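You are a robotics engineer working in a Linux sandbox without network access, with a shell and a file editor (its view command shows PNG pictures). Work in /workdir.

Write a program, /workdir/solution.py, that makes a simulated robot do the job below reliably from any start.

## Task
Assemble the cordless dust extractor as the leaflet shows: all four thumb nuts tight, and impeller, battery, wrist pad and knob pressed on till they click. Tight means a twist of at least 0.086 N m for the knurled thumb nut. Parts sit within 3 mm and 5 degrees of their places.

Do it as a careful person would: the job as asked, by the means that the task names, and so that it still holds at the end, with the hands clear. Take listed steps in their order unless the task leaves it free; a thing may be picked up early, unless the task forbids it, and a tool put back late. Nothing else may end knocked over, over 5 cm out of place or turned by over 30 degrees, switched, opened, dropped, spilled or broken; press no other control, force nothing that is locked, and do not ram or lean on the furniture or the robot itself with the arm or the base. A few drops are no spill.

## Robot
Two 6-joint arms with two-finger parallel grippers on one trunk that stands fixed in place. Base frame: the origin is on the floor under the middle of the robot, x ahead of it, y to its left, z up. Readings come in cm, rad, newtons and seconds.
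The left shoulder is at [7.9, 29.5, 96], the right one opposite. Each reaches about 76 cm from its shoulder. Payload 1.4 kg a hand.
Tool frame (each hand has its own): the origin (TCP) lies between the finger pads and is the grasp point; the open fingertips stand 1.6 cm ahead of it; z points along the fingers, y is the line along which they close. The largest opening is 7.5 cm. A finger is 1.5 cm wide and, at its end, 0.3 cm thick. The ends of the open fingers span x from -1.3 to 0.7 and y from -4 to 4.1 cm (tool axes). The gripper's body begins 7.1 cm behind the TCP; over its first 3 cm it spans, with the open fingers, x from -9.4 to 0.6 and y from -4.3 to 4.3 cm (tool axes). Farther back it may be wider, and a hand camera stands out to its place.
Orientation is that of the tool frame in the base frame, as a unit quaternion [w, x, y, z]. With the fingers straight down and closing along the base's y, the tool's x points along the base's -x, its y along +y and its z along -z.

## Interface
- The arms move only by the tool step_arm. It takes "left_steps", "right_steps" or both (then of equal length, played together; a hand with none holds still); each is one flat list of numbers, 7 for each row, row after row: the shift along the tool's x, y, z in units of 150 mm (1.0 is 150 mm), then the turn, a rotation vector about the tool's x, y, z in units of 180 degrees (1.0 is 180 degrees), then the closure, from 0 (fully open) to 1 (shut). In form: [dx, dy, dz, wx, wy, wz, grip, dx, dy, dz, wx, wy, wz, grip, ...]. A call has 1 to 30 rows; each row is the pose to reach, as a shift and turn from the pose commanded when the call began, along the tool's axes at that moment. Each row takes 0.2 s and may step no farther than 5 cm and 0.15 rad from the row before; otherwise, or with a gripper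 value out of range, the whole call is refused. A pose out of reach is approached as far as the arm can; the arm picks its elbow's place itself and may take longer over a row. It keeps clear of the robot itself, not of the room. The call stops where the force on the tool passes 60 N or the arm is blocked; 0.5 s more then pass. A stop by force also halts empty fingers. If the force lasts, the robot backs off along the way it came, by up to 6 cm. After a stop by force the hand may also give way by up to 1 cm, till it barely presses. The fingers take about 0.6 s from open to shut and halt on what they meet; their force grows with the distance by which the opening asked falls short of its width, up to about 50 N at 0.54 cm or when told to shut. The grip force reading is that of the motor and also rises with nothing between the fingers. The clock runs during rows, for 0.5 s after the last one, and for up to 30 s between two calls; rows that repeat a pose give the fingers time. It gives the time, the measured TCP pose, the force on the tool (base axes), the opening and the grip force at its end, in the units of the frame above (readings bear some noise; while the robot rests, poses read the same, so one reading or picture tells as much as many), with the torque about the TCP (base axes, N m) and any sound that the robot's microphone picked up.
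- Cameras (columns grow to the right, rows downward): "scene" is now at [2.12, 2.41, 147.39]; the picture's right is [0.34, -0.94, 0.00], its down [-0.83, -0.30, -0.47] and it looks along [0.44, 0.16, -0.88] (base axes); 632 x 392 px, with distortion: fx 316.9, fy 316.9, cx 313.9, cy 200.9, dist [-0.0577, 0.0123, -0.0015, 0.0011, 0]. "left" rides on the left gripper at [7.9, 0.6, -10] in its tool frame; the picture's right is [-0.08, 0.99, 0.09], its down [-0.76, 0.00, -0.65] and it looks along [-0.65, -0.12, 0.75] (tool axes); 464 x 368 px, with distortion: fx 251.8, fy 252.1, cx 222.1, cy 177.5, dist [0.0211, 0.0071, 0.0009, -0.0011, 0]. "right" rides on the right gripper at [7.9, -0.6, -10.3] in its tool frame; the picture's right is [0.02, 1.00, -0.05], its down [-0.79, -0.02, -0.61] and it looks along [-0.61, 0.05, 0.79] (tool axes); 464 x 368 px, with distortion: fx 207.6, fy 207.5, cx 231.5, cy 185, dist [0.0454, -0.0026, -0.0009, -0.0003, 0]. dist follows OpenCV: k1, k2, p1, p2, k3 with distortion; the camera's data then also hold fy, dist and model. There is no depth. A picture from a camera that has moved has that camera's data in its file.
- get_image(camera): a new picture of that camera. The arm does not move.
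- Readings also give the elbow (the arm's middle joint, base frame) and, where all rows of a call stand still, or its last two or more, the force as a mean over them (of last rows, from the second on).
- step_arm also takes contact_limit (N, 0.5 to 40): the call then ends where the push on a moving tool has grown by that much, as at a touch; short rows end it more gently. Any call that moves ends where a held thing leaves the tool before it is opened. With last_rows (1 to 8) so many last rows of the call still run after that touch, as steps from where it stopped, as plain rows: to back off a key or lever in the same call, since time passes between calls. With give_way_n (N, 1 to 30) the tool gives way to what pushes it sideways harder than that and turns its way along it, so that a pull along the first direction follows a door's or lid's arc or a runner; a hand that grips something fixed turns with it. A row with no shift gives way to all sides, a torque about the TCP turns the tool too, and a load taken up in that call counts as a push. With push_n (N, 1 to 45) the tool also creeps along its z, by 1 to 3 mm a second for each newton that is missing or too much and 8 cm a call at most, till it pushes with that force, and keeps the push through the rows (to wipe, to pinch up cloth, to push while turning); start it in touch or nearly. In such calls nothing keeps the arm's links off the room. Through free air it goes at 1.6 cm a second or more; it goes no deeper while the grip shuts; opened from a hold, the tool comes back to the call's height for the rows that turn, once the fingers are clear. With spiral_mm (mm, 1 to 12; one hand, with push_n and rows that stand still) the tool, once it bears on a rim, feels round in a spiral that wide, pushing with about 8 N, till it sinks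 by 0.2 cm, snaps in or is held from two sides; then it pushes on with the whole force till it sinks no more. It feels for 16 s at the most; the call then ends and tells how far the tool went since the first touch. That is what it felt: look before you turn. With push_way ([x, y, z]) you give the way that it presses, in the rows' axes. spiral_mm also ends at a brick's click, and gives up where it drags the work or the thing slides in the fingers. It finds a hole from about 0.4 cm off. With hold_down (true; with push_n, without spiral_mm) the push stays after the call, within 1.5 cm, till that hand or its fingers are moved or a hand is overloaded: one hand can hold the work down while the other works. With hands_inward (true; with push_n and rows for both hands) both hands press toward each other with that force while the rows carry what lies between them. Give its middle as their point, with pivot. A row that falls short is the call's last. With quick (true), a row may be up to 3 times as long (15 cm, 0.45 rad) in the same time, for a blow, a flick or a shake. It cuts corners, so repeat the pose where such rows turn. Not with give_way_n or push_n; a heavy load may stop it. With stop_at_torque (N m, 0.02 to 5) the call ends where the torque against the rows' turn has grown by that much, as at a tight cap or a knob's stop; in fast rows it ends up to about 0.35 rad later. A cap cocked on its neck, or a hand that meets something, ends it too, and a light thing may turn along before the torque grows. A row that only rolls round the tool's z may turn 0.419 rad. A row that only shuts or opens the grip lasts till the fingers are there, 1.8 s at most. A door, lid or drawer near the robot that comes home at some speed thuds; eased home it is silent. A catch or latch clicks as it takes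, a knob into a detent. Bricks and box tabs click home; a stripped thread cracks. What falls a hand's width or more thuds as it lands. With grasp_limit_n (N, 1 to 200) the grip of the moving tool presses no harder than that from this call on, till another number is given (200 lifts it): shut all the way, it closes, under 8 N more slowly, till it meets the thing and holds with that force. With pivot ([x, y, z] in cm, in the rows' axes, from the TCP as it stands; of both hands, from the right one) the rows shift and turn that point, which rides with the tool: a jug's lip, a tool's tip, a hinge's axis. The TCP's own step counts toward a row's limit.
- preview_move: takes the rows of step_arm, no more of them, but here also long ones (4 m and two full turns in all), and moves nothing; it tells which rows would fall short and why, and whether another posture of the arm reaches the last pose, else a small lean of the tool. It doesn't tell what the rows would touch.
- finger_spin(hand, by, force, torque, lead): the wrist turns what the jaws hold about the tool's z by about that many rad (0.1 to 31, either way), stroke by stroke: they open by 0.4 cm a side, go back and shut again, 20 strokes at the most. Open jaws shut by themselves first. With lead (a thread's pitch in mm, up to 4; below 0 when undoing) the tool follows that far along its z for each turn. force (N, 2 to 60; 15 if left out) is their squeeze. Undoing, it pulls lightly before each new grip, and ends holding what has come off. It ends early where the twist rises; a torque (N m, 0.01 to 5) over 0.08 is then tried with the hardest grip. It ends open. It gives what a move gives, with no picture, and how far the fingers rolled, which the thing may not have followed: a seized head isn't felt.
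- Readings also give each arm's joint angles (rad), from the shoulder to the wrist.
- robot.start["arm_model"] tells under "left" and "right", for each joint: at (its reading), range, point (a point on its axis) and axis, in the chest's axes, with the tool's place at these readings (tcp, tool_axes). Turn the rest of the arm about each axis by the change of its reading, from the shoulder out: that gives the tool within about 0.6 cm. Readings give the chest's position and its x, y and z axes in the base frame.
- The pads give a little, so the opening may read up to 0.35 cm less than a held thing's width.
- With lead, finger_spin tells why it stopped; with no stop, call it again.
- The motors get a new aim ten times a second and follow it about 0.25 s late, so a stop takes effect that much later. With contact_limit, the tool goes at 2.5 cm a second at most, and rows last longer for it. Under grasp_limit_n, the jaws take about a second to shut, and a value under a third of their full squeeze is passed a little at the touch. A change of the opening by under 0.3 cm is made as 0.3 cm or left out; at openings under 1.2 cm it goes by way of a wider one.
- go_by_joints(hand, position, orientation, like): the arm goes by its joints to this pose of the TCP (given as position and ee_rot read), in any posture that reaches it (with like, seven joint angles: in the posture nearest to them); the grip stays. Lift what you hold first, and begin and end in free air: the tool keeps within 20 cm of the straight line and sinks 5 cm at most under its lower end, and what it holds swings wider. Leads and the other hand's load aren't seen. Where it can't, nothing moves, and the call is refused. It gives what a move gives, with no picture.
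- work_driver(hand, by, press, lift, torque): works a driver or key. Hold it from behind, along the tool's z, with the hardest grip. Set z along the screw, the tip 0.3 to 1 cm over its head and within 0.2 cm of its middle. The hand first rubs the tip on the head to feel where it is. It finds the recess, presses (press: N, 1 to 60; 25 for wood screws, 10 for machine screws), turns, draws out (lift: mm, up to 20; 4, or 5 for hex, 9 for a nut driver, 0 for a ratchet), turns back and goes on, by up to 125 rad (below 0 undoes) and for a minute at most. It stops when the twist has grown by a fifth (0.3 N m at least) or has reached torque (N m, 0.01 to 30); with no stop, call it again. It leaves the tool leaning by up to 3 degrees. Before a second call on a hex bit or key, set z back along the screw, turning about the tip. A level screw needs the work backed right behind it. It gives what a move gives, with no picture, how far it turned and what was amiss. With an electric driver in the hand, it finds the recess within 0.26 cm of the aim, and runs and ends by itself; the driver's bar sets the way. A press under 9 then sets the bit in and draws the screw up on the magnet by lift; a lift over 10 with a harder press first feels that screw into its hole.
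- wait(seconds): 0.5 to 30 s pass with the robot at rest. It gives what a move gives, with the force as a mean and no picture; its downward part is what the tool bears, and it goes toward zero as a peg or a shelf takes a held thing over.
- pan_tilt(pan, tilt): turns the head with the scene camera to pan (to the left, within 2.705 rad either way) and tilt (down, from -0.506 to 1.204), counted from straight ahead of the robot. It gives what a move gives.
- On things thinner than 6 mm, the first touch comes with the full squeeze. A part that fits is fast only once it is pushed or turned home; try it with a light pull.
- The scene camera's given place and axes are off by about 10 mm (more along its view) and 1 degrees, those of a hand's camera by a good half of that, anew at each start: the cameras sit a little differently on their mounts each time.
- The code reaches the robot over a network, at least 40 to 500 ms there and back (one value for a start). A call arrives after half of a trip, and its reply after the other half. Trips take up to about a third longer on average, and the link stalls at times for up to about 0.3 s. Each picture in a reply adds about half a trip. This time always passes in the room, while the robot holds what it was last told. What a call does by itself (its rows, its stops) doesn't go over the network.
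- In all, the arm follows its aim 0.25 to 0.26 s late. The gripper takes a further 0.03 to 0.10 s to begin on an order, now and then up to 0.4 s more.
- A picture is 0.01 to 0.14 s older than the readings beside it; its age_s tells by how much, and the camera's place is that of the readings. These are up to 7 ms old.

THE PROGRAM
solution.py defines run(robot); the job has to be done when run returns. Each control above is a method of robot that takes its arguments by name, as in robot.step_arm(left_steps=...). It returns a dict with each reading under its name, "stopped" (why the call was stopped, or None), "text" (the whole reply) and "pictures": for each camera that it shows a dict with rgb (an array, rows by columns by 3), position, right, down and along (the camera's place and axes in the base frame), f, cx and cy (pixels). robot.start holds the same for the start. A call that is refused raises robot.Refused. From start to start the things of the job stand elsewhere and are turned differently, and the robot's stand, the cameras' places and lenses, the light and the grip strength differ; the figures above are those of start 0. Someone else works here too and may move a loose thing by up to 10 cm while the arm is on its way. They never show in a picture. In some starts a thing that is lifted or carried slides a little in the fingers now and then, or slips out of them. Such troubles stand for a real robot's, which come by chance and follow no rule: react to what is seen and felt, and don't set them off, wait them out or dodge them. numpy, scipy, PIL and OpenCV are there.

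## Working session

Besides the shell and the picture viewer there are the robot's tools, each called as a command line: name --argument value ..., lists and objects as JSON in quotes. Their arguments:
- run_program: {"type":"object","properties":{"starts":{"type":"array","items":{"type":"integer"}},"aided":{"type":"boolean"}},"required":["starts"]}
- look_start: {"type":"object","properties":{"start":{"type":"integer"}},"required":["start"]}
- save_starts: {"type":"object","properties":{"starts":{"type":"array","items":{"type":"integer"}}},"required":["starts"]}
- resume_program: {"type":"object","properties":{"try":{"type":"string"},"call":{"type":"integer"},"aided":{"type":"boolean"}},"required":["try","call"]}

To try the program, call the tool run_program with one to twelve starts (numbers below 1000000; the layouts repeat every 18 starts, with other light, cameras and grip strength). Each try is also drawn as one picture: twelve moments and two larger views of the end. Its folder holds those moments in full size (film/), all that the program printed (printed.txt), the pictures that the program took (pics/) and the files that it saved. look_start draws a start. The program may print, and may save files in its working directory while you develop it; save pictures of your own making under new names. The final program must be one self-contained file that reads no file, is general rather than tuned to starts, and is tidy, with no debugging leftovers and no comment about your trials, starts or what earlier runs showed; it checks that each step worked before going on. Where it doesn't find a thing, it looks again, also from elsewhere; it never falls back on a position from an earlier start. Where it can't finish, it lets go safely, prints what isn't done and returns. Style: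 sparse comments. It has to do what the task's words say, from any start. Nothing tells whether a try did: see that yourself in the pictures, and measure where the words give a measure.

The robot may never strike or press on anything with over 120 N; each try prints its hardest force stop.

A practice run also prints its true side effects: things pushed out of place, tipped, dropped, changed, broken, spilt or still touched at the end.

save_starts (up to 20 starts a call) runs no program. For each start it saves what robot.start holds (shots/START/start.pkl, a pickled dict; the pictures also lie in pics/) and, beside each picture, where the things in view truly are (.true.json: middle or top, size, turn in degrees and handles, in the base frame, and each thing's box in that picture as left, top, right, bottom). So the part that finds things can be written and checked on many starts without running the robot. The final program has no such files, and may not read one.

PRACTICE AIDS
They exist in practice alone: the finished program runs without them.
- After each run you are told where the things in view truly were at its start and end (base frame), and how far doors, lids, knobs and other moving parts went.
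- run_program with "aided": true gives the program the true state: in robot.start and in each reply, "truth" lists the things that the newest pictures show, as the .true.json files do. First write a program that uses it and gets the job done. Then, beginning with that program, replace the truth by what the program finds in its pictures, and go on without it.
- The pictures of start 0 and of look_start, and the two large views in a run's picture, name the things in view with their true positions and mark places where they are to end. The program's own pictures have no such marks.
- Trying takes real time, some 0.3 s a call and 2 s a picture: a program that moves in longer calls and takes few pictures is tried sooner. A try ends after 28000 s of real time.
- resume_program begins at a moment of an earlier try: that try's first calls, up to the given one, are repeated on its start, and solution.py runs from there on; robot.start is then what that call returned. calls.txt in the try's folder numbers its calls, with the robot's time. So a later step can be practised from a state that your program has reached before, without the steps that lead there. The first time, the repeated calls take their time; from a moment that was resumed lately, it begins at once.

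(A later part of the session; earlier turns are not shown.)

```bash
cd /workdir; cat src/a_geom.py src/b_vision.py
```

```text
"""Assembles the cordless dust extractor. Lengths are in cm, poses are 4x4 matrices."""
import dataclasses
import functools
import itertools

import cv2
import numpy as np
from scipy.spatial import ConvexHull

DEG = np.pi / 180
UP = np.array([0.0, 0.0, 1.0])
norm = np.linalg.norm


# ---------------------------------------------------------------- geometry

def rot(vector):
    return cv2.Rodrigues(np.asarray(vector, float))[0]


def rotvec(R):
    v = np.array([R[2, 1] - R[1, 2], R[0, 2] - R[2, 0], R[1, 0] - R[0, 1]]) / 2
    return v if v @ v < 1e-8 and np.trace(R) > 0 else cv2.Rodrigues(R)[0].ravel()


def rot_z(angle):
    return rot([0, 0, angle])


def pose(R=None, p=(0, 0, 0)):
    T = np.eye(4)
    if R is not None:
        T[:3, :3] = R
    T[:3, 3] = p
    return T


def shift(x=0.0, y=0.0, z=0.0):
    return pose(p=(x, y, z))


def spin(angle):
    return pose(rot_z(angle))


def inv(T):
    return pose(T[:3, :3].T, -T[:3, :3].T @ T[:3, 3])


def apply(T, points):
    return np.asarray(points, float) @ T[:3, :3].T + T[:3, 3]


def nudge(T, step):
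    """T shifted by step[:3] and turned about its own origin by step[3:], in the outer axes."""
    return pose(rot(step[3:]) @ T[:3, :3], T[:3, 3] + step[:3])


def gap(A, B):
    """The step that nudges B onto A."""
    return np.concatenate([A[:3, 3] - B[:3, 3], rotvec(A[:3, :3] @ B[:3, :3].T)])


def yaw_of(T):
    return np.arctan2(T[1, 0] - T[0, 1], T[0, 0] + T[1, 1])


def tilt_of(T):
    return np.arccos(np.clip(T[2, 2], -1, 1))


def wrap(angle, period=2 * np.pi):
    return (angle + period / 2) % period - period / 2


def unit(v):
    return v / (norm(v, axis=-1, keepdims=True) + 1e-12)


def from_quaternion(q):
    v = np.asarray(q[1:], float)
    return rot(unit(v) * 2 * np.arctan2(norm(v), q[0]))


def to_quaternion(R):
    v = rotvec(R)
    return [float(x) for x in (np.cos(norm(v) / 2), *(unit(v) * np.sin(norm(v) / 2)))]


def spread(xy, z, tilt, yaw):
    """Information matrix of a pose from its standard deviations (cm, degrees)."""
    return np.diag(np.array([xy, xy, z, tilt * DEG, tilt * DEG, yaw * DEG]) ** -2.0)


# ---------------------------------------------------------------- shapes and outline fitting

# For each paint: the mix of R, G and B that is higher inside its outline than outside.
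PAINTS = {
    "dark": (-.33, -.33, -.33), "light": (.33, .33, .33), "orange": (1, -1.1, 0), "brass": (.5, .5, -1.1),
    "teal": (-1, .7, .3), "blue": (-.6, -.4, 1), "sky": (-.7, 0, 1), "pink": (.8, -1.2, .4), "paper": (.2, -.3, -.6),
    "mirror": (0, 0, 0), "plain": (0, 0, 0),
}
PAINT_NAMES = list(PAINTS)
PAINT_MIX = np.array(list(PAINTS.values()), float)
MIRROR = PAINT_NAMES.index("mirror")


class Solid:
    """A convex piece of a thing. A marking hides nothing; keep picks the edge points to follow."""

    def __init__(self, corners, paint="plain", marking=False, keep=None, step=0.2):
        self.corners = np.asarray(corners, float)
        self.paint = PAINT_NAMES.index(paint)
        self.marking = marking
        hull = ConvexHull(self.corners)
        self.planes = np.unique(hull.equations.round(5), axis=0)
        self.centre = self.corners.mean(0)
        self.radius = norm(self.corners - self.centre, axis=1).max()
        edges = []
        for i, (face, neighbours) in enumerate(zip(hull.simplices, hull.neighbors)):
            for k, j in enumerate(neighbours):
                one, other = hull.equations[i, :3], hull.equations[j, :3]
                if j > i and one @ other < 0.9999:
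                    a, b = self.corners[np.delete(face, k)]
                    n = max(1, round(norm(b - a) / step)) if norm(b - a) > 0.03 else 0
                    edges += [(a + (b - a) * (m + 0.5) / n, unit(b - a), one, other) for m in range(n)]
        self.edges = np.array(edges)
        self.frame = self.edges[:, 0]
        if paint == "plain":
            self.edges = self.edges[:0]
        elif keep is not None:
            self.edges = self.edges[keep(*self.edges[:, 0].T)]

    def hit(self, eye, rays):
        """How far along each unit ray from eye this solid begins (inf where it is missed)."""
        reach = np.full(len(rays), np.inf)
        to_centre = self.centre - eye
        near = to_centre @ to_centre - (rays @ to_centre) ** 2 < self.radius ** 2
        if near.any():
            slope = rays[near] @ self.planes[:, :3].T + 1e-12
            t = -(self.planes[:, :3] @ eye + self.planes[:, 3]) / slope
            enter, leave = np.where(slope < 0, t, 0).max(1), np.where(slope > 0, t, np.inf).min(1)
            reach[near] = np.where(enter < leave, enter, np.inf)
        return reach


def ring(radius, z, at=(0, 0), n=32):
    a = np.arange(n) * 2 * np.pi / n
    return np.c_[at[0] + radius * np.cos(a), at[1] + radius * np.sin(a), np.full(n, z)]


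def oblong(hx, hy, z, at=(0, 0), corner=0.0):
    a = np.linspace(0, np.pi / 2, 5 if corner else 1)
    quarter = np.c_[hx - corner + corner * np.cos(a), hy - corner + corner * np.sin(a)]
    xy = np.vstack([quarter * s for s in itertools.product((1, -1), repeat=2)]) + at
    return np.c_[xy, np.full(len(xy), z)]


def turned(profile, paint, n=32, **more):
    return Solid(np.vstack([ring(radius, z, n=n) for radius, z in profile]), paint, **more)


def rounded(profile, paint, **more):
    return Solid(np.vstack([oblong(hx, hy, z, corner=corner) for hx, hy, corner, z in profile]), paint, **more)


def spot(radius, z, paint, at=(0, 0), n=16, **more):
    return drum(radius, z - 0.01, z, paint, at, n, marking=True, **more)


def patch(hx, hy, z, paint, at=(0, 0), corner=0.0, **more):
    return block(hx, hy, z - 0.01, z, paint, at, corner, marking=True, **more)


def drum(radius, z0, z1, paint="plain", at=(0, 0), n=32, **more):
    return Solid(np.vstack([ring(radius, z0, at, n), ring(radius, z1, at, n)]), paint, **more)


def block(hx, hy, z0, z1, paint="plain", at=(0, 0), corner=0.0, **more):
    return Solid(np.vstack([oblong(hx, hy, z0, at, corner), oblong(hx, hy, z1, at, corner)]), paint, **more)


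class View:
    """A picture with its lens; T is the pose of the camera in the frame that things are given in."""

    def __init__(self, picture):
        self.rgb = np.asarray(picture["rgb"], np.float32)
        self.focal = np.array([picture["f"], picture.get("fy", picture["f"])])
        self.middle = np.array([picture["cx"], picture["cy"]])
        self.dist = np.asarray(picture.get("dist", np.zeros(5)), float)
        u, _, vt = np.linalg.svd(np.c_[picture["right"], picture["down"], picture["along"]])
        self.given = pose(u @ vt, picture["position"])
        self.T = self.given
        self.slopes = {}
        self.size = np.array(self.rgb.shape[1::-1])

    def project(self, points):
        c = (np.asarray(points, float) - self.T[:3, 3]) @ self.T[:3, :3]
        depth = np.maximum(c[..., 2], 1e-3)
        x, y = np.clip(c[..., 0] / depth, -2, 2), np.clip(c[..., 1] / depth, -2, 2)
        k1, k2, p1, p2, k3 = self.dist
        r2 = x * x + y * y
        k = 1 + r2 * (k1 + r2 * (k2 + r2 * k3))
        bent = np.stack([x * k + 2 * p1 * x * y + p2 * (r2 + 2 * x * x),
                         y * k + p1 * (r2 + 2 * y * y) + 2 * p2 * x * y], -1)
        return bent * self.focal + self.middle

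    def rays(self, pixels):
        flat = ((np.asarray(pixels, float) - self.middle) / self.focal).reshape(-1, 1, 2)
        xy = cv2.undistortPoints(flat, np.eye(3), self.dist)[:, 0]
        return unit(np.c_[xy, np.ones(len(xy))]) @ self.T[:3, :3].T

    def on_level(self, pixels, z):
        rays = self.rays(pixels)
        return self.T[:3, 3] + rays * ((z - self.T[2, 3]) / np.minimum(rays[:, 2:], -1e-3))

    def inside(self, pixels, margin=3):
        return ((pixels > margin) & (pixels < self.size - 1 - margin)).all(-1)

    def sample(self, pixels, image=None):
        grid = np.asarray(pixels, np.float32)
        return cv2.remap(self.rgb if image is None else image, grid, None, cv2.INTER_CUBIC,
                         borderMode=cv2.BORDER_REPLICATE)


def first_hit(eye, rays, bodies):
    """Distance to, and paint of, the nearest solid of bodies (pairs of shape and pose) on each ray."""
    reach, paint = np.full(len(rays), np.inf), np.full(len(rays), -1)
    for shape, T in bodies:
        local_eye, local_rays = (eye - T[:3, 3]) @ T[:3, :3], rays @ T[:3, :3]
        for solid in shape:
            if not solid.marking:
                t = solid.hit(local_eye, local_rays)
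                paint[t < reach] = solid.paint
                reach = np.minimum(reach, t)
    return reach, paint


def outline(view, shape, T, others=()):
    """The visible outline of a shape: its own points, their outward pixel normals and their paints."""
    eye = apply(inv(T), view.T[:3, 3])
    rows = []
    for solid in shape:
        p, along, one, other = solid.edges.transpose(1, 0, 2)
        sight = p - eye
        rim = (one * sight).sum(1) * (other * sight).sum(1) < 0
        out = unit(np.cross(along[rim], sight[rim]))
        out *= np.sign((out * (p[rim] - solid.centre)).sum(1))[:, None]
        rows.append(np.c_[p[rim], along[rim], out, np.tile([solid.paint, solid.marking], (rim.sum(), 1))])
    rows = np.vstack(rows)
    rows = rows[view.inside(view.project(apply(T, rows[:, :3])), 5)]
    p, along, out, paint, marking = rows[:, :3], rows[:, 3:6], rows[:, 6:9], rows[:, 9].astype(int), rows[:, 10] > 0
    depth = norm(p - eye, axis=1)
    pixel = (depth / view.focal[0])[:, None]
    seen = np.ones(len(p), bool)
    for offset, bodies in ((2.0, [(shape, T), *others]), (0.1, [(shape, T)]), (-2.0, others)):
        reach, behind = first_hit(view.T[:3, 3], unit(p + offset * pixel * out - eye) @ T[:3, :3].T, bodies)
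        seen &= reach > depth - 0.1 - 3 * abs(offset) * pixel[:, 0]
        if offset > 0:
            seen &= (behind != paint) | marking
    p, along, out = p[seen], along[seen], out[seen]
    at = view.project(apply(T, p))
    tangent = unit(view.project(apply(T, p + 0.01 * along)) - at)
    normal = tangent[:, ::-1] * [1, -1]
    normal *= np.sign((normal * (view.project(apply(T, p + 0.01 * out)) - at)).sum(1))[:, None]
    return p, normal, paint[seen]


def edge_strength(view, at, normal, paint, steps):
    """How much each step along each normal looks like the edge of that paint (grey levels a pixel)."""
    line = at[:, None] + normal[:, None] * np.r_[steps[0] - 0.5, steps, steps[-1] + 0.5][:, None]
    side = (normal[:, ::-1] * [0.8, -0.8])[:, None]
    colour = (view.sample(line - side) + view.sample(line) + view.sample(line + side)) / 3
    fall = colour[:, :-2] - colour[:, 2:]
    strength = np.einsum("nsc,nc->ns", fall, PAINT_MIX[paint])
    strength[paint == MIRROR] = norm(fall[paint == MIRROR], axis=2) / 2
    return strength


def find_edges(view, at, normal, paint, reach):
    steps = np.arange(-reach - 1, reach + 1.01, 0.5)
    strength = edge_strength(view, at, normal, paint, steps)
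    a, b, c = strength[:, :-2], strength[:, 1:-1], strength[:, 2:]
    merit = np.sqrt(np.maximum(b, 0)) * (b >= a) * (b > c) * np.exp(-0.5 * (steps[1:-1] / reach) ** 2)
    n, k = np.arange(len(at)), merit.argmax(1)
    a, b, c = a[n, k], b[n, k], c[n, k]
    offset = steps[k + 1] + 0.25 * np.clip((a - c) / np.minimum(a - 2 * b + c, -1e-6), -1, 1)
    return offset, np.clip((b - 2) / 8, 0, 1) * (merit[n, k] > 0)


class Fit:
    """A shape's pose T from its outline in a view. info weighs it; share is the part of the outline found."""

    def __init__(self, view, shape, T, prior, others=(), reaches=(8, 5, 3, 2), mean=None):
        mean = T if mean is None else mean
        self.T, self.info, self.share, self.count = T, np.zeros((6, 6)), 0.0, 0
        for reach in reaches:
            p, normal, paint = outline(view, shape, T, others)
            if len(p) < 8:
                return
            at = view.project(apply(T, p))
            offset, trust = find_edges(view, at, normal, paint, reach)
            goal = (at * normal).sum(1) + offset
            for width in (1.0, 0.5, 0.3, 0.25):
                world = apply(T, p)
                now = (view.project(world) * normal).sum(1)
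                slope = (((view.project(world + 1e-3 * np.eye(3)[:, None]) * normal).sum(2) - now) / 1e-3).T
                J = np.c_[slope, np.cross(world - T[:3, 3], slope)]
                miss = goal - now
                weight = trust / (1 + (miss / (width * reach)) ** 2) ** 2 / (0.3 * reach) ** 2
                info = J.T @ (J * weight[:, None])
                T = nudge(T, np.linalg.solve(info + prior, J.T @ (weight * miss) + prior @ gap(mean, T)))
        found = (abs(miss) < 0.9) & (trust > 0.2)
        self.T, self.info, self.share, self.count = T, info, found.mean(), found.sum()
        self.points, self.normal, self.miss, self.trust = p, normal, miss, trust


def slopes(view, paint, blur):
    """Picture of the direction in which a paint fades, as complex numbers of length up to 1."""
    if (paint, blur) not in view.slopes:
        level = cv2.GaussianBlur(view.rgb @ PAINT_MIX[paint].astype(np.float32), (0, 0), blur)
        g = -(cv2.Sobel(level, -1, 1, 0) + 1j * cv2.Sobel(level, -1, 0, 1)) / 8
        view.slopes[paint, blur] = np.pad(g / (abs(g) + 4 / blur), 100)
    return view.slopes[paint, blur]


def match(view, shape, T, others, radius, blur=1.5, peaks=3):
    """Slides the outline over the picture by up to radius pixels; gives the best (score, pose) pairs."""
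    p, normal, paint = outline(view, shape, T, others)
    if len(p) < 8:
        return []
    pick = np.linspace(0, len(p) - 1, min(len(p), 140)).astype(int)
    at = view.project(apply(T, p[pick])).round().astype(int) + 100
    r = int(min(radius, 99))
    score = np.zeros((2 * r + 1, 2 * r + 1), np.float32)
    for (u, v), n, k in zip(at, normal[pick], paint[pick]):
        g = slopes(view, 0 if k == MIRROR else k, blur)[v - r:v + r + 1, u - r:u + r + 1]
        agree = g.real * np.float32(n[0]) + g.imag * np.float32(n[1])
        score += agree * (agree if k == MIRROR else np.maximum(agree, 0))
    score /= len(pick)
    middle = apply(T, p.mean(0))
    pixel, distance = view.project(middle), norm(middle - view.T[:3, 3])
    found = []
    for _ in range(peaks):
        v, u = np.unravel_index(score.argmax(), score.shape)
        moved = view.T[:3, 3] + view.rays(pixel + [u - r, v - r])[0] * distance
        found.append((float(score[v, u]), shift(*(moved - middle)) @ T))
        score[max(v - 4, 0):v + 5, max(u - 4, 0):u + 5] = 0
    return found


def search(view, shape, guesses, prior, others=(), radius=30, tries=3, reaches=(7, 4, 3, 2), blur=1.5):
    """The best fit of a shape near any of the guessed poses, or None."""
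    found = sorted((m for T in guesses for m in match(view, shape, T, others, radius, blur)), key=lambda m: -m[0])
    fits = [Fit(view, shape, T, prior, others, reaches) for _, T in found[:tries]]
    return max(fits, key=lambda fit: fit.share * fit.count ** 0.3, default=None)
```

```bash
cd /workdir; cat src/c_parts.py src/d_kin.py
```

```text
# ---------------------------------------------------------------- the parts, each with its origin under its middle

FAN, BAY, SHAFT = (0.0, 2.6), (-2.0, -6.2), (4.6, -6.2)
DECK, PLATE, STUD_TOP, SHAFT_TOP = 1.4, 1.9, 5.95, 2.6
HOLES = [(x, y) for x in (-3.575, 3.575) for y in (-3.575, 3.575)]
STUDS = [(FAN[0] + x, FAN[1] + y) for x, y in HOLES]


def chassis_shape():
    plate = [oblong(half, half, z, FAN) for half, z in ((5.45, DECK), (5.45, 1.76), (5.33, PLATE))]
    shape = [block(6.7, 9.2, DECK - 0.01, DECK, "light", corner=0.8, step=0.35),
             block(6.6, 9.1, 0, DECK - 0.1, corner=0.8, step=1), Solid(np.vstack(plate), "dark", step=0.3)]
    for s in (1, -1):
        shape += [block(0.15, 2.2, DECK, 2.5, "dark", (BAY[0] + 3.65 * s, BAY[1])),
                  block(0.5, 0.3, DECK, DECK + 0.02, "brass", (-4.5, BAY[1] + 0.8 * s), marking=True)]
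        shape += [block(1.2, 0.15, DECK, 2.5, "dark", (BAY[0] + 2.6 * s, BAY[1] + 2.05 * t)) for t in (1, -1)]
    return shape + [drum(0.2, PLATE, STUD_TOP, at=at, n=6) for at in STUDS] + [drum(0.3, DECK, SHAFT_TOP, at=SHAFT, n=6)]


@functools.lru_cache(64)
def finger_shape(width):
    cuts = [[(x, y + width / 2, z) for x in xs for y in ys] for z, xs, ys in (
        (1.37, (-0.61, 0.64), (0, 0.276)), (-1.34, (-2.88, 0.65), (0.068, 0.758)), (-5.3, (-6.95, 0.666), (0.483, 2.41)))]
    shape = []
    for s in (1, -1):
        tip, knuckle, root = np.array(cuts) * [1, s, 1]
        shape += [Solid([*tip, *knuckle], "dark", step=0.15),
                  Solid([*knuckle, *root], "dark", keep=lambda x, y, z: (x > 0) & (z > -4.5) | (z > -2), step=0.15)]
    return shape + [block(5.2, 5.5, -10, -5.3, at=(-4.4, 0), step=5)]


def four_sides(half, length, thickness):
    """Half sizes and middles of the four sides of a square."""
    return [((thickness, length)[::s], (half * t, 0)[::s]) for s in (1, -1) for t in (1, -1)]


def frame_shape():
    shape = [block(4, 4, 0, 2.5, "dark", corner=0.48, marking=True, step=0.25), drum(1.57, 0, 0.3),
             spot(3.76, 2.5, "mirror", n=64, step=0.4), spot(3.76, 0.01, "light", n=64, step=0.4),
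             turned([(1.18, 0.75), (1.18, 1.56), (1.09, 1.65)], "orange")]
    for k in range(16):
        u = ring(1, 0, n=16)[[k - 1, k], :2]
        wall = np.vstack([u * 3.83, u * np.minimum(3.95 / abs(u).max(1), 5.4)[:, None]])
        shape.append(Solid([(*xy, z) for xy in wall for z in (0, 2.48)], step=3))
    return shape + [spot(0.24, 2.5, "dark", at) for at in HOLES]


def impeller_shape():
    blade = [(1.6, -0.58, 0.45), (1.6, 0.285, 1.63), *np.linspace((3.6, -0.3, 0.07), (3.6, 0.415, 1.6), 4)]
    blade = [(r * np.cos(a), r * np.sin(a), z + d) for r, a, z in blade for d in (-0.04, 0.04)]
    return [turned([(1.6, 0), (1.6, 1.74), (1.35, 1.94)], "teal"), drum(0.99, 1.94, 3.15, "teal", n=16),
            *(Solid(apply(spin(k * 2 * np.pi / 7), blade), "teal", step=0.25) for k in range(7))]


def battery_shape():
    levels = [(3.4 - d, 1.81 - d, 0.49 - d, h) for d, z in ((0.42, 0), (0.12, 0.12), (0, 0.42)) for h in (z, 1.9 - z)]
    return [rounded(levels, "blue"), patch(2.5, 1.31, 1.9, "light")]


def pad_shape():
    cushion = [(4.01, 2.39, 1.2, 2.27), (4.01, 2.39, 1.2, 2.85), (3.92, 2.29, 1.2, 3), (3.66, 2.02, 1.2, 3.3), (2.6, 1.3, 1, 3.5)]
    return [block(4.15, 2.54, 0, 2.27, "light", corner=0.4), rounded(cushion, "pink")]


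def hood_shape():
    return [block(5.8, 5.8, 0, 8.4, "light", corner=0.5, marking=True, step=0.3), patch(5.5, 5.5, 8.4, "dark", corner=0.2, step=0.3),
            *(block(*half, 0, 8.38, at=at, step=1) for half, at in four_sides(5.66, 5.58, 0.12)),
            *(block(*half, 6.76, 7.23, "pink", at, marking=True, step=0.5) for half, at in four_sides(5.8, 5.2, 0.005))]


def filter_shape():
    return [block(5.4, 5.4, 0, 0.9, "sky", corner=0.35, step=0.3), block(0.4, 2, 0.9, 2.1, "sky", marking=True),
            block(0.35, 1.9, 0.9, 2.05, step=1), *(patch(2.3, 5, 0.9, "paper", (x, 0), step=0.35) for x in (2.7, -2.7))]


def grille_shape():
    def off_spokes(x, y, z):
        return np.minimum(abs(x), abs(y)) > 0.45
    rings = ((5, "dark"), (4.63, "light"), (4.31, "dark"), (3.18, "light"), (2.86, "dark"))
    return [block(5.8, 5.8, 0.74, 0.75, "mirror", corner=0.5, step=0.3), drum(1.16, 0.75, 2.03),
            *(patch(half, half, 0.75, paint, keep=off_spokes, step=0.7) for half, paint in rings)]


@dataclasses.dataclass(eq=False)
class Kind:
    """size: half length, half width, height, corner radius. fold: how many ways round it fits.
    The fingers hold it across width, their tips at floor, at one of holds (x, y, yaw)."""
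    name: str
    shape: list
    size: tuple
    fold: int = 24
    width: float = 0.0
    floor: float = 0.0
    squeeze: float = 30.0
    holds: tuple = tuple((0, 0, k * 15 * DEG) for k in range(24))
    boxes: tuple = ()


ACROSS = ((0, 0, 0), (0, 0, np.pi))
CHASSIS = Kind("chassis", chassis_shape(), (6.7, 9.2, 6, 0.8), 1, boxes=(
    ((0, 0), (6.7, 9.2, DECK, 0.8)), (FAN, (5.45, 5.45, PLATE, 0)), (SHAFT, (0.4, 0.4, SHAFT_TOP, 0.4)),
    *((at, (0.2, 0.2, STUD_TOP, 0.2)) for at in STUDS)))
DAMPER = Kind("damper", [turned([(0.6, 0.03), (0.7, 0.13), (0.7, 0.9), (0.6, 1)], "orange"), spot(0.23, 0.97, "dark", n=32)],
              (0.7, 0.7, 1, 0.7), width=1.4, squeeze=15)
NUT = Kind("thumb nut", [turned([(0.7, 0), (0.87, 0.17), (0.87, 1.2), (0.8, 1.28)], "brass"), spot(0.21, 1.28, "dark", n=32)],
           (0.88, 0.88, 1.3, 0.88), width=1.75, squeeze=20)
KNOB = Kind("knob", [turned([(1.09, 0), (1.08, 1.36), (0.96, 1.48)], "dark"), spot(0.76, 1.48, "light", n=32)],
            (1.1, 1.1, 1.5, 1.1), width=2.15)
FRAME = Kind("fan frame", frame_shape(), (4, 4, 2.5, 0.5), 4, width=2.36, floor=0.45)
IMPELLER = Kind("impeller", impeller_shape(), (3.6, 3.6, 3.2, 3.6), width=2.0, floor=2.1,
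                boxes=(((0, 0), (3.6, 3.6, 1.7, 3.6)), ((0, 0), (1.3, 1.3, 3.2, 1.3))))
BATTERY = Kind("battery", battery_shape(), (3.45, 1.85, 1.9, 0.5), 2, width=3.7, floor=0.6, holds=ACROSS)
PAD = Kind("wrist pad", pad_shape(), (4.15, 2.55, 3.5, 0.4), 2, width=5.1, floor=0.9, holds=ACROSS)
HOOD = Kind("hood", hood_shape(), (5.8, 5.8, 8.4, 0.5), 4, width=0.3, floor=6.7, squeeze=45,
            holds=tuple((*apply(spin(k * np.pi / 2), (x, 5.65, 0))[:2], k * np.pi / 2 + yaw)
                        for k in range(4) for x, yaw in ((0, 0), (0, np.pi), (-2.5, 0), (2.5, np.pi))),
            boxes=tuple((at, (*half, 8.4, 0)) for half, at in four_sides(5.65, 5.8, 0.15)))
FILTER = Kind("filter", filter_shape(), (5.4, 5.4, 2.2, 0.3), 2, width=0.8, floor=1.1,
              holds=((0, 0, np.pi / 2), (0, 0, -np.pi / 2)), boxes=(((0, 0), (5.4, 5.4, 0.9, 0.3)), ((0, 0), (0.4, 2, 2.2, 0))))
GRILLE = Kind("grille", grille_shape(), (5.8, 5.8, 2.1, 0.5), 4, width=2.3, floor=0.9,
              boxes=(((0, 0), (5.8, 5.8, 0.75, 0.5)), ((0, 0), (1.2, 1.2, 2.1, 1.2))))
BOARD = Kind("board", [], (16, 37.5, 0.9, 0), 2)


@dataclasses.dataclass(eq=False)
class Thing:
    """T is where it lies; while it is held, grip is its pose in the tool frame; once fitted, seat is that on the chassis."""
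    kind: Kind
    T: np.ndarray
    grip: np.ndarray = None
    seat: np.ndarray = None

    @property
    def body(self):
        return self.kind.shape, self.T


# ---------------------------------------------------------------- kinematics

JOINT_LOW = np.array([-2.583, -1.536, 0.36, -1.536, 0.035, -2.059])
JOINT_HIGH = np.array([3.019, 2.059, 3.054, 1.536, 3.107, 2.059])
JOINT_SQUARE = np.array([0, 0, 1, 1, 1, 0]) * np.pi / 2
LINKS = np.array([[2, 0, 0], [0, 0, 26.4], [24.5, 0, 6], [0, 0, -7.4], [0, 0, 0], [-4.4, 0, -16.63]])
FINGERS_DOWN = np.diag([-1.0, 1.0, -1.0])


def shoulder(side):
    return np.array([6.0, 30.0 * side, 96.0])


def chain(side, q):
    """The tool's pose, and a point on and the direction of each joint's axis. side is 1 for the left arm."""
    own_axes = np.array([[0, 0, -side], [0, 1, 0], [0, 1, 0], [0, 1, 0], [side, 0, 0], [0, 0, side]], float)
    R, p, points, axes = np.eye(3), shoulder(side), [], []
    for axis, angle, link in zip(own_axes, q - JOINT_SQUARE, LINKS):
        points.append(p)
        axes.append(R @ axis)
        R = R @ rot(axis * angle)
        p = p + R @ link
    return pose(R @ FINGERS_DOWN, p), np.array(points), np.array(axes)


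def forward(side, q):
    return chain(side, q)[0]


def jacobian(side, q, point=None):
    T, points, axes = chain(side, q)
    return np.c_[np.cross(axes, (T[:3, 3] if point is None else point) - points), axes].T


def inverse(side, T, margin=0.0):
    """Joint angles for a tool pose, or None where a joint would come within margin of its end."""
    M = T[:3, :3] @ FINGERS_DOWN
    wrist = T[:3, 3] - M @ LINKS[5] - shoulder(side)
    heading = np.arctan2(wrist[1], wrist[0])
    M = rot_z(-heading) @ M
    pitch, sway, roll = np.arctan2(M[0, 2], M[2, 2]), -np.arcsin(np.clip(M[1, 2], -1, 1)), np.arctan2(M[1, 0], M[1, 1])
    out = np.hypot(*wrist[:2]) - LINKS[0, 0] - LINKS[3, 2] * np.sin(pitch)
    up = wrist[2] - LINKS[3, 2] * np.cos(pitch)
    upper, fore = norm(LINKS[1]), norm(LINKS[2])
    bend = (out * out + up * up - upper ** 2 - fore ** 2) / (2 * upper * fore)
    if abs(bend) > 1:
        return None
    bend = np.arccos(bend)
    lift = np.arctan2(out, up) - np.arctan2(fore * np.sin(bend), upper + fore * np.cos(bend))
    elbow = bend + np.arctan2(LINKS[2, 2], LINKS[2, 0])
    q = np.array([-side * heading, lift, elbow, pitch - lift - elbow + np.pi, side * sway + np.pi / 2, side * roll])
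    return q if (q > JOINT_LOW + margin).all() and (q < JOINT_HIGH - margin).all() else None


def read_joints(hand, side, reply):
    """The joint angles of a reply, made finer by its tool pose."""
    q = np.delete(np.asarray(reply[hand + "_joint angles"], float), 2)
    told = pose(from_quaternion(reply[hand + "_ee_rot"]), reply[hand + "_position"])
    weight = np.repeat([1 / 0.012, 1 / 0.0007], 3)
    A = np.vstack([jacobian(side, q) * weight[:, None], np.eye(6) / 0.00033])
    return q + np.linalg.lstsq(A, np.r_[gap(told, forward(side, q)) * weight, np.zeros(6)], rcond=None)[0]


class Calibration:
    """How an arm truly stands for its readings: its mount, joint zeros, sag, and the camera's mount."""

    USUAL = np.r_[0, 0, 0, 0, -0.01, 0, np.zeros(6), 0, 0.0012, 0.0005, 0.008, 0.015, 0.005, np.zeros(6)]
    SPREAD = np.r_[1.2, 1.2, 1.2, 0.005, 0.008, 0.005, 0.015, 0.02, 0.015, 0.04, 0.035, 0.04,
                   1e-4, 0.001, 0.001, 0.004, 0.01, 0.005, [0.6] * 3, [0.008] * 3]
    UNSTEADY = np.array([1.5, 0.9, 0.8, 1.5, 1.8, 1.8]) * 1e-3

    def __init__(self, side, mount):
        self.side, self.told_mount = side, mount
        self.x, self.cov = self.USUAL.copy(), np.diag(self.SPREAD ** 2)
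        self.sightings, self.finger_fits = [], []

    @property
    def mount(self):
        return nudge(self.told_mount, self.x[18:])

    def weight(self, q):
        """The torque of the arm's own weight about each joint (N m)."""
        T, points, axes = chain(self.side, q)
        middles = np.vstack([(points[1:5] + points[2:]) / 2, apply(T, [-4, 0, -11])])
        masses = np.triu(np.tile([1.47, 0.98, 0.47, 0.4, 0.7], (6, 1)), -1)
        lever = masses @ middles - masses.sum(1)[:, None] * points
        return 0.0981 * (lever[:, 0] * axes[:, 1] - lever[:, 1] * axes[:, 0])

    def tool(self, q):
        base = nudge(shift(*shoulder(self.side)), self.x[:6]) @ shift(*-shoulder(self.side))
        return base @ forward(self.side, q + self.x[6:12] + self.x[12:18] * self.weight(q))

    def joints(self, T, margin=0.0, rounds=2):
        """The readings at which the tool truly has the pose T, or None."""
        base = nudge(shift(*shoulder(self.side)), self.x[:6]) @ shift(*-shoulder(self.side))
        true = inverse(self.side, inv(base) @ T, -0.11)
        if true is None:
            return None
        q = true - self.x[6:12]
        for _ in range(rounds):
            q = true - self.x[6:12] - self.x[12:18] * self.weight(q)
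        return q if (q > JOINT_LOW + margin).all() and (q < JOINT_HIGH - margin).all() else None

    def effect(self, q, point):
        """How a thing that the camera sees at point seems to move with each parameter."""
        def about(origin):
            return np.block([[np.eye(3), np.cross(point - origin, np.eye(3))], [np.zeros((3, 3)), np.eye(3)]])
        T, J = self.tool(q), jacobian(self.side, q, point)
        camera = about((T @ self.mount)[:3, 3]) @ np.kron(np.eye(2), T[:3, :3])
        return np.hstack([about(shoulder(self.side)), J, J * self.weight(q), camera])

    def wobble(self, q, point):
        J = jacobian(self.side, q, point) * self.UNSTEADY
        return J @ J.T + np.diag([0.02 ** 2] * 3 + [0.001 ** 2] * 3)

    def doubt(self, q, point):
        """Covariance of where a thing at point is seen from these readings."""
        A = self.effect(q, point)
        return A @ self.cov @ A.T + self.wobble(q, point)

    def add(self, q, view, fit, known):
        """Notes that a thing whose pose is known was seen as fit."""
        cov = np.linalg.inv(fit.info / 4 + spread(3, 3, 20, 20)) + self.wobble(q, known[:3, 3])
        self.sightings.append((q, inv(view.T) @ fit.T, np.linalg.inv(cov), known))

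    def solve(self, rounds=3):
        for step in range(rounds):
            H = np.diag(self.SPREAD ** -2.0)
            g = H @ (self.USUAL - self.x)
            for q, seen, info, known in self.sightings:
                T = self.tool(q) @ self.mount @ seen
                A, miss = self.effect(q, T[:3, 3]), gap(known, T)
                trust = 1 / (1 + miss @ info @ miss / 30) if step else 1
                H += trust * A.T @ info @ A
                g += trust * A.T @ info @ miss
            for seen, info in self.finger_fits:
                T, A = self.mount @ seen, np.eye(6)
                A[:3, 3:] = np.cross(T[:3, 3] - self.mount[:3, 3], np.eye(3))
                H[18:, 18:] += A.T @ info @ A
                g[18:] += A.T @ info @ gap(np.eye(4), T)
            self.cov = np.linalg.inv(H)
            self.x = self.x + self.cov @ g
```

```bash
cd /workdir; cat src/e_arm.py src/f_room.py
```

```text
# ---------------------------------------------------------------- one arm

class Trouble(Exception):
    """A step did not go as planned."""


class Arm:
    """Drives an arm by its joints, allowing for their friction and play. q is where the links stand."""

    PLAY = np.array([2.6, 1.0, 0.3, 0.8, 1.8, 2.0]) * 1e-3
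    DRAG = np.array([8, 30, 15, 17, 18, 20]) * 1e-3
    STIFFNESS = np.array([80, 80, 80, 10, 10, 10.0])

    def __init__(self, robot, hand):
        self.robot, self.hand, self.side = robot, hand, 1 if hand == "left" else -1
        self.motor = read_joints(hand, self.side, robot.start)
        self.q, self.aim = self.motor.copy(), self.motor.copy()
        self.trail = np.outer([0, 1, -1], self.DRAG)
        self.width = self.opening = robot.start[hand + "_grip_width"]
        camera = View(robot.start["pictures"].get(hand) or robot.get_image(camera=hand)["pictures"][hand]).given
        self.cal = Calibration(self.side, inv(forward(self.side, self.q)) @ camera)
        self.held = None

    @property
    def tool(self):
        return self.cal.tool(self.q)

    def read(self, reply):
        self.reply = reply
        self.motor = read_joints(self.hand, self.side, reply)
        self.q = np.clip(self.q, self.motor - self.PLAY, self.motor + self.PLAY)
        self.width = reply[self.hand + "_grip_width"]
        why = reply["stopped"] or next((key for key in reply if "out of reach" in key), None)
        dev_reply(self, reply)  #dev
        return why

    def play(self, aims, openings=None, **options):
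        """Sends the motors through these aims; gives why the call ended early, or None."""
        openings = np.broadcast_to(self.opening if openings is None else openings, len(aims))
        rows, last = [], self.aim
        for aim, opening in zip(aims, openings):
            step = gap(forward(self.side, aim), forward(self.side, last))
            parts = int(max(norm(step[:3]) / 4.5, norm(step[3:]) / 0.14)) + 1
            rows += [(last + (aim - last) * (k + 1) / parts, opening) for k in range(parts)]
            last = aim
        for first in range(0, len(rows), 30):
            origin, steps = inv(forward(self.side, self.aim)), []
            for self.aim, self.opening in rows[first:first + 30]:
                T = origin @ forward(self.side, self.aim)
                steps += [*T[:3, 3] / 15, *rotvec(T[:3, :3]) / np.pi, np.clip(1 - self.opening / 7.5, 0, 1)]
            why = self.read(self.robot.step_arm(**{self.hand + "_steps": [float(x) for x in steps]}, **options))
            if why:
                return why
        return None

    def follow(self, path, opening=None, extra=0.0, **options):
        """Leads the links along a path of joint angles, each motor aiming ahead by its friction."""
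        aims, way, turn, last = [], np.zeros(6, int), self.q.copy(), self.q.copy()
        for q in path:
            now = np.where(abs(q - last) > 0.0006, np.sign(q - last), way).astype(int)
            turn = np.where(now != way, last, turn)
            way, last = now, np.where((q - last) * now > 0, q, last)
            aims.append(q + way * self.PLAY + self.trail[way, range(6)])
        before = self.motor
        why = self.play(np.array(aims) + extra, opening, **options)
        ran = (abs(last - turn) > 0.02) & (abs(self.motor - before) > 0.008)
        if not why and not np.any(extra):
            self.q = np.where(ran, self.motor - way * self.PLAY, self.q)
            lag = way * np.clip(way * (self.aim - self.motor), 0.4 * self.DRAG, 1.8 * self.DRAG)
            self.trail[way, range(6)] += 0.5 * ran * (lag - self.trail[way, range(6)])
        return why

    def sweep(self, q0, q1, pace=4.0):
        """Rows of an even joint move in steps of up to pace cm, easing off at the end."""
        poses = [forward(self.side, q0 + (q1 - q0) * k / 6) for k in range(7)]
        steps = np.array([gap(a, b) for a, b in zip(poses[1:], poses)])
        n = int(6 * max(norm(steps[:, :3], axis=1).max(), norm(steps[:, 3:], axis=1).max() * 31) / pace) + 1
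        return [q0 + (q1 - q0) * k / n for k in (*range(1, n), n - 0.4, n - 0.1, n)]

    def line(self, T, pace=2.0):
        """Rows of a straight move of the tool, as far as it can go."""
        start, path = self.tool, []
        step = gap(T, start)
        n = int(max(norm(step[:3]), 31 * norm(step[3:])) / pace) + 1
        for k in (*range(1, n), n - 0.4, n - 0.1, n):
            q = self.cal.joints(nudge(start, step * k / n), 0.02)
            if q is None:
                break
            path.append(q)
        return path or [self.q]

    def glide(self, T, opening=None, pace=2.0):
        return self.follow(self.line(T, pace), opening)

    def rise(self, height, opening=None, pace=2.0):
        return self.glide(shift(z=height) @ self.tool, opening, pace)

    def grip(self, opening, squeeze=200):
        self.play([self.motor] * (3 if opening else 7), opening, grasp_limit_n=float(squeeze))

    def landing(self, goal, point):
        """For a tool point that is to land as at goal by a dip of the shoulder alone:
        the miss as things stand, and the joint steps that mend it."""
        tool = self.tool
        here = apply(tool, point)
        error = np.r_[apply(goal, point) - here, gap(goal, tool)[3:]]
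        J = jacobian(self.side, self.q, apply(forward(self.side, self.q), point))
        weight = np.array([100, 100, 100, 50, 50, 150])
        steps = np.linalg.lstsq(np.vstack([J * weight[:, None], np.diag([100, 0, 1e5, 20, 20, 20])]),
                                np.r_[error * weight, np.zeros(6)], rcond=None)[0]
        return error - J[:, 1] * error[2] / J[2, 1], steps

    def trim(self, goal, point, tolerance):
        """Mends the landing with the joints that move in fine steps."""
        boost = np.zeros(6)
        for _ in range(6):
            miss, steps = self.landing(goal, point)
            say("   trim", showgap(miss), steps * 1e3, boost * 1e3)  #dev
            way = (np.sign(steps) * (abs(steps) > [0.0012, 9, 9, tolerance / 40, tolerance / 30, 0.005])).astype(int)
            if not way.any() or norm(miss[:2]) < tolerance and abs(miss[5]) < 0.007:
                return
            before, boost = self.motor, boost * (boost * way > 0)
            aim = np.where(way, self.q + steps + way * self.PLAY + self.trail[way, range(6)] + boost, before)
            self.play([aim - way * short for short in (0.006, 0.002, 0)])
            boost += 0.5 * way * np.maximum(way * self.landing(goal, point)[1], 0) + 0.001 * way * (abs(self.motor - before) < 0.0007)

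    def bearing(self, force, point):
        """How far ahead the motors must aim for a tool point to bear with this force."""
        J = jacobian(self.side, self.q, apply(forward(self.side, self.q), point))
        return J[:3].T @ force / 100 / self.STIFFNESS

    def dip(self, goal, point, force=0.0):
        """Lowers the shoulder alone till the tool point is at its goal, and bears on it."""
        step = self.landing(goal, point)[1][1] + self.bearing(-force * UP, point)[1]
        aims = np.tile(self.motor, (5, 1))
        aims[:, 1] = self.q[1] + self.PLAY[1] + self.trail[1, 1] + step * np.array([0.25, 0.5, 0.75, 1, 1])
        self.play(aims)

    def look(self):
        reply = self.robot.get_image(camera=self.hand)
        view = View(reply["pictures"][self.hand])
        view.q, view.tool, view.width = self.q.copy(), self.tool, self.width
        view.T = view.tool @ self.cal.mount
        view.fingers = (finger_shape(round(self.width, 2)), view.tool)
        dev_view(self, view, reply)  #dev
        return view

    def learn_fingers(self, view):
        """Notes where the camera sees its own fingers."""
        camera, view.T = view.T, self.cal.mount
        shape, prior = view.fingers[0], spread(0.8, 0.8, 1, 1)
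        if self.cal.finger_fits:
            fit = Fit(view, shape, np.eye(4), prior)
        else:
            fit = search(view, shape, [shift(z=z) for z in (-0.7, 0, 0.7)], prior, radius=30, reaches=(10, 7, 4, 3, 2))
        if fit and fit.share > 0.5:
            cov = np.linalg.inv(fit.info / 10 + prior) + np.linalg.inv(spread(0.03, 0.03, 0.3, 0.3))
            self.cal.finger_fits.append((inv(view.T) @ fit.T, np.linalg.inv(cov)))
        view.T = camera
        return fit


# ---------------------------------------------------------------- the room: what is where, and ways through it

TIPS = np.array([0, 0, 1.4])
PITCHES = np.arange(-35, 36, 5) * DEG


def grip_pose(point, yaw, pitch):
    """The tool pose with the fingertips down at point, the fingers pointing outward by pitch."""
    depth = max(0.6 * np.sin(pitch), -0.4 * np.sin(pitch)) + 0.45 * np.cos(pitch)
    return pose(rot_z(yaw) @ rot([0, -pitch, 0]) @ FINGERS_DOWN, point + depth * UP) @ shift(z=-1.15)


def lattice(*ranges):
    return np.array(list(itertools.product(*(np.linspace(*r) for r in ranges))))


@functools.lru_cache(64)
def finger_points(opening):
    rows = [(x, s * (opening / 2 + np.interp(z, (-5.3, -1.3, 1.6), (2.4, 0.76, 0.3)) * out), z)
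            for z in np.linspace(1.6, -5.3, 10) for x in np.linspace(0.64, z - 1.9, round(4.5 - z))
            for s in (1, -1) for out in (0, 1)]
    return np.array(rows)


# Balls (x, y, z, radius) that fill the gripper's body and its camera.
HAND = np.vstack([lattice((-8.4, -0.2, 5), (-4.2, 4.2, 5), (-6.6, -9.5, 2), (1.5, 1.5, 1)),
                  [(8.5, 0, -10.8, 3.2), (4, 0, -12.5, 2.5), (-4.4, 0, -13, 4), (-4.4, 0, -17, 4.5)]])


def box_distances(boxes, points):
    """Distance from each point to each box, given by its inverse pose and its size as in Kind."""
    frames, sizes = boxes
    local = points @ frames[:, :3, :3].transpose(0, 2, 1) + frames[:, None, :3, 3]
    inner = abs(local[..., :2]) - (sizes[:, None, :2] - sizes[:, None, 3:])
    side = norm(np.maximum(inner, 0), axis=2) + np.minimum(inner.max(2), 0) - sizes[:, 3:]
    up = abs(local[..., 2] - sizes[:, 2:3] / 2) - sizes[:, 2:3] / 2
    return np.hypot(np.maximum(side, 0), np.maximum(up, 0)) + np.minimum(np.maximum(side, up), 0)


class Room:
    def __init__(self, robot):
        self.robot = robot
        self.arms = [Arm(robot, "left"), Arm(robot, "right")]
        self.things, self.board, self.chassis = [], None, None

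    @property
    def level(self):
        return self.board.T[2, 3] + BOARD.size[2]

    def obstacles(self, arm, skip=()):
        leaflet = self.board.T @ shift(x=17.5) @ pose(rot([0, 33 * DEG, 0]))
        boxes = [(shift(z=self.board.T[2, 3] - 20), (200, 200, 20, 0)), (shift(z=78.5), (16.5, 58, 7.5, 0)),
                 (leaflet @ shift(x=10), (10, 24, 32, 0)), (self.rest(-arm.side) @ shift(z=-30), (11, 7, 32, 0))]
        for thing in (self.board, *self.things):
            if thing not in skip and thing.grip is None:
                boxes += [(thing.T @ shift(*at), size) for at, size in thing.kind.boxes or [((0, 0), thing.kind.size)]]
        return np.array([inv(T) for T, _ in boxes]), np.array([size for _, size in boxes], float)

    @staticmethod
    def clearance(arm, q, opening, boxes, landing=False):
        """Room left round the arm and its load. When landing, what lies lower than the fingertips is no matter to them."""
        T, joints = arm.cal.tool(q), chain(arm.side, q)[1]
        balls = np.vstack([apply(T, HAND[:, :3]), np.linspace(joints[2], joints[3], 6)])
        room = (box_distances(boxes, balls) - np.r_[HAND[:, 3], [5] * 6]).min()
        points = apply(T, finger_points(round(opening, 1)))
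        if landing:
            lowest = points[points[:, 2].argmin()]
            high = boxes[0][:, 2, :3] @ lowest + boxes[0][:, 2, 3] + 0.25 < boxes[1][:, 2]
            boxes = boxes[0][high], boxes[1][high]
        elif arm.held:
            hx, hy, height, _ = arm.held.kind.size
            n = int(hx) + 2
            points = np.vstack([points, apply(T @ arm.held.grip, lattice((-hx, hx, n), (-hy, hy, n), (0, height, 2)))])
        return box_distances(boxes, points).min(initial=room)

    def strain(self, arm, T, opening, boxes, rise):
        """How awkward it is to land the tool at T from rise above it; inf where it cannot be done."""
        q = arm.cal.joints(T, 0.08)
        high = q is not None and arm.cal.joints(shift(z=rise) @ T, 0.04)
        if q is None or high is None:
            return np.inf
        room = min(self.clearance(arm, at, opening, boxes, True) for at in (q, high))
        slack = min(0.4, (q - JOINT_LOW).min(), (JOINT_HIGH - q).min())
        return 1 / min(room, 1.2) + 0.1 / slack + 0.15 * q[5] ** 2 if room > 0.15 else np.inf

    def lifted(self, arm, q, height):
        """Joint angles near q with the tool at least this high over the board."""
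        T = arm.cal.tool(q)
        out = unit((T[:3, 3] - shoulder(arm.side)) * [1, 1, 0])
        for away, pitch in ((0, 0), (0, 0.15), (-3, 0.1), (3, 0.3), (0, 0.45), (6, 0.6), (9, 0.8)):
            step = np.r_[away * out + max(0, self.level + height - T[2, 3]) * UP, pitch * np.cross(out, UP)]
            raised = arm.cal.joints(nudge(T, step), 0.05)
            if raised is not None:
                return raised
        return q

    def travel(self, arm, T, opening=None):
        """Moves the tool to T through free air."""
        goal, boxes = arm.cal.joints(T, 0.02), self.obstacles(arm)
        if goal is None:
            raise Trouble("the place is out of reach")
        wide = arm.width if opening is None else max(arm.width, opening)
        ends = [(arm.cal.tool(q), self.clearance(arm, q, wide, boxes)) for q in (arm.q, goal)]

        def shortage(corners):
            worst = 0.0
            for q in (q for a, b in zip(corners, corners[1:]) for q in arm.sweep(a, b, 2.0)[:-2]):
                at = arm.cal.tool(q)[:3, 3]
                wanted = min(3, *(room - 0.3 + 0.2 * norm(at - end[:3, 3]) for end, room in ends))
                worst = max(worst, wanted - self.clearance(arm, q, wide, boxes))
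            return worst

        hub = arm.cal.joints(grip_pose(np.array([33, 18 * arm.side, self.level + 19]), -0.4 * arm.side, 0.3))
        routes = [[self.lifted(arm, arm.q, h), *via, self.lifted(arm, goal, h)]
                  for h, via in ((0, ()), (9, ()), (13, ()), (17, ()), (22, ()), (15, [hub]), (22, [hub]))]
        best = np.inf, None
        for route in routes:
            corners = [arm.q, *route, goal]
            best = min(best, (shortage(corners), corners), key=lambda option: option[0])
            if best[0] == 0:
                break
        short, corners = best
        say("travel", arm.hand, show(T), "short", short, "ends", ends[0][1], ends[1][1])  #dev
        if short > 2:
            raise Trouble("there is no free way")
        legs = [arm.sweep(a, b) for a, b in zip(corners, corners[1:]) if abs(a - b).max() > 0.002]
        arm.follow([q for leg in legs for q in leg] or [goal], opening)

    def rest(self, side):
        return grip_pose(np.array([26, 48 * side, 96]), 0.6 * side, 0.1)

    def park(self, arm):
        T = self.rest(arm.side)
        if norm(gap(T, arm.tool)[:3]) > 3:
            self.travel(arm, T)
```

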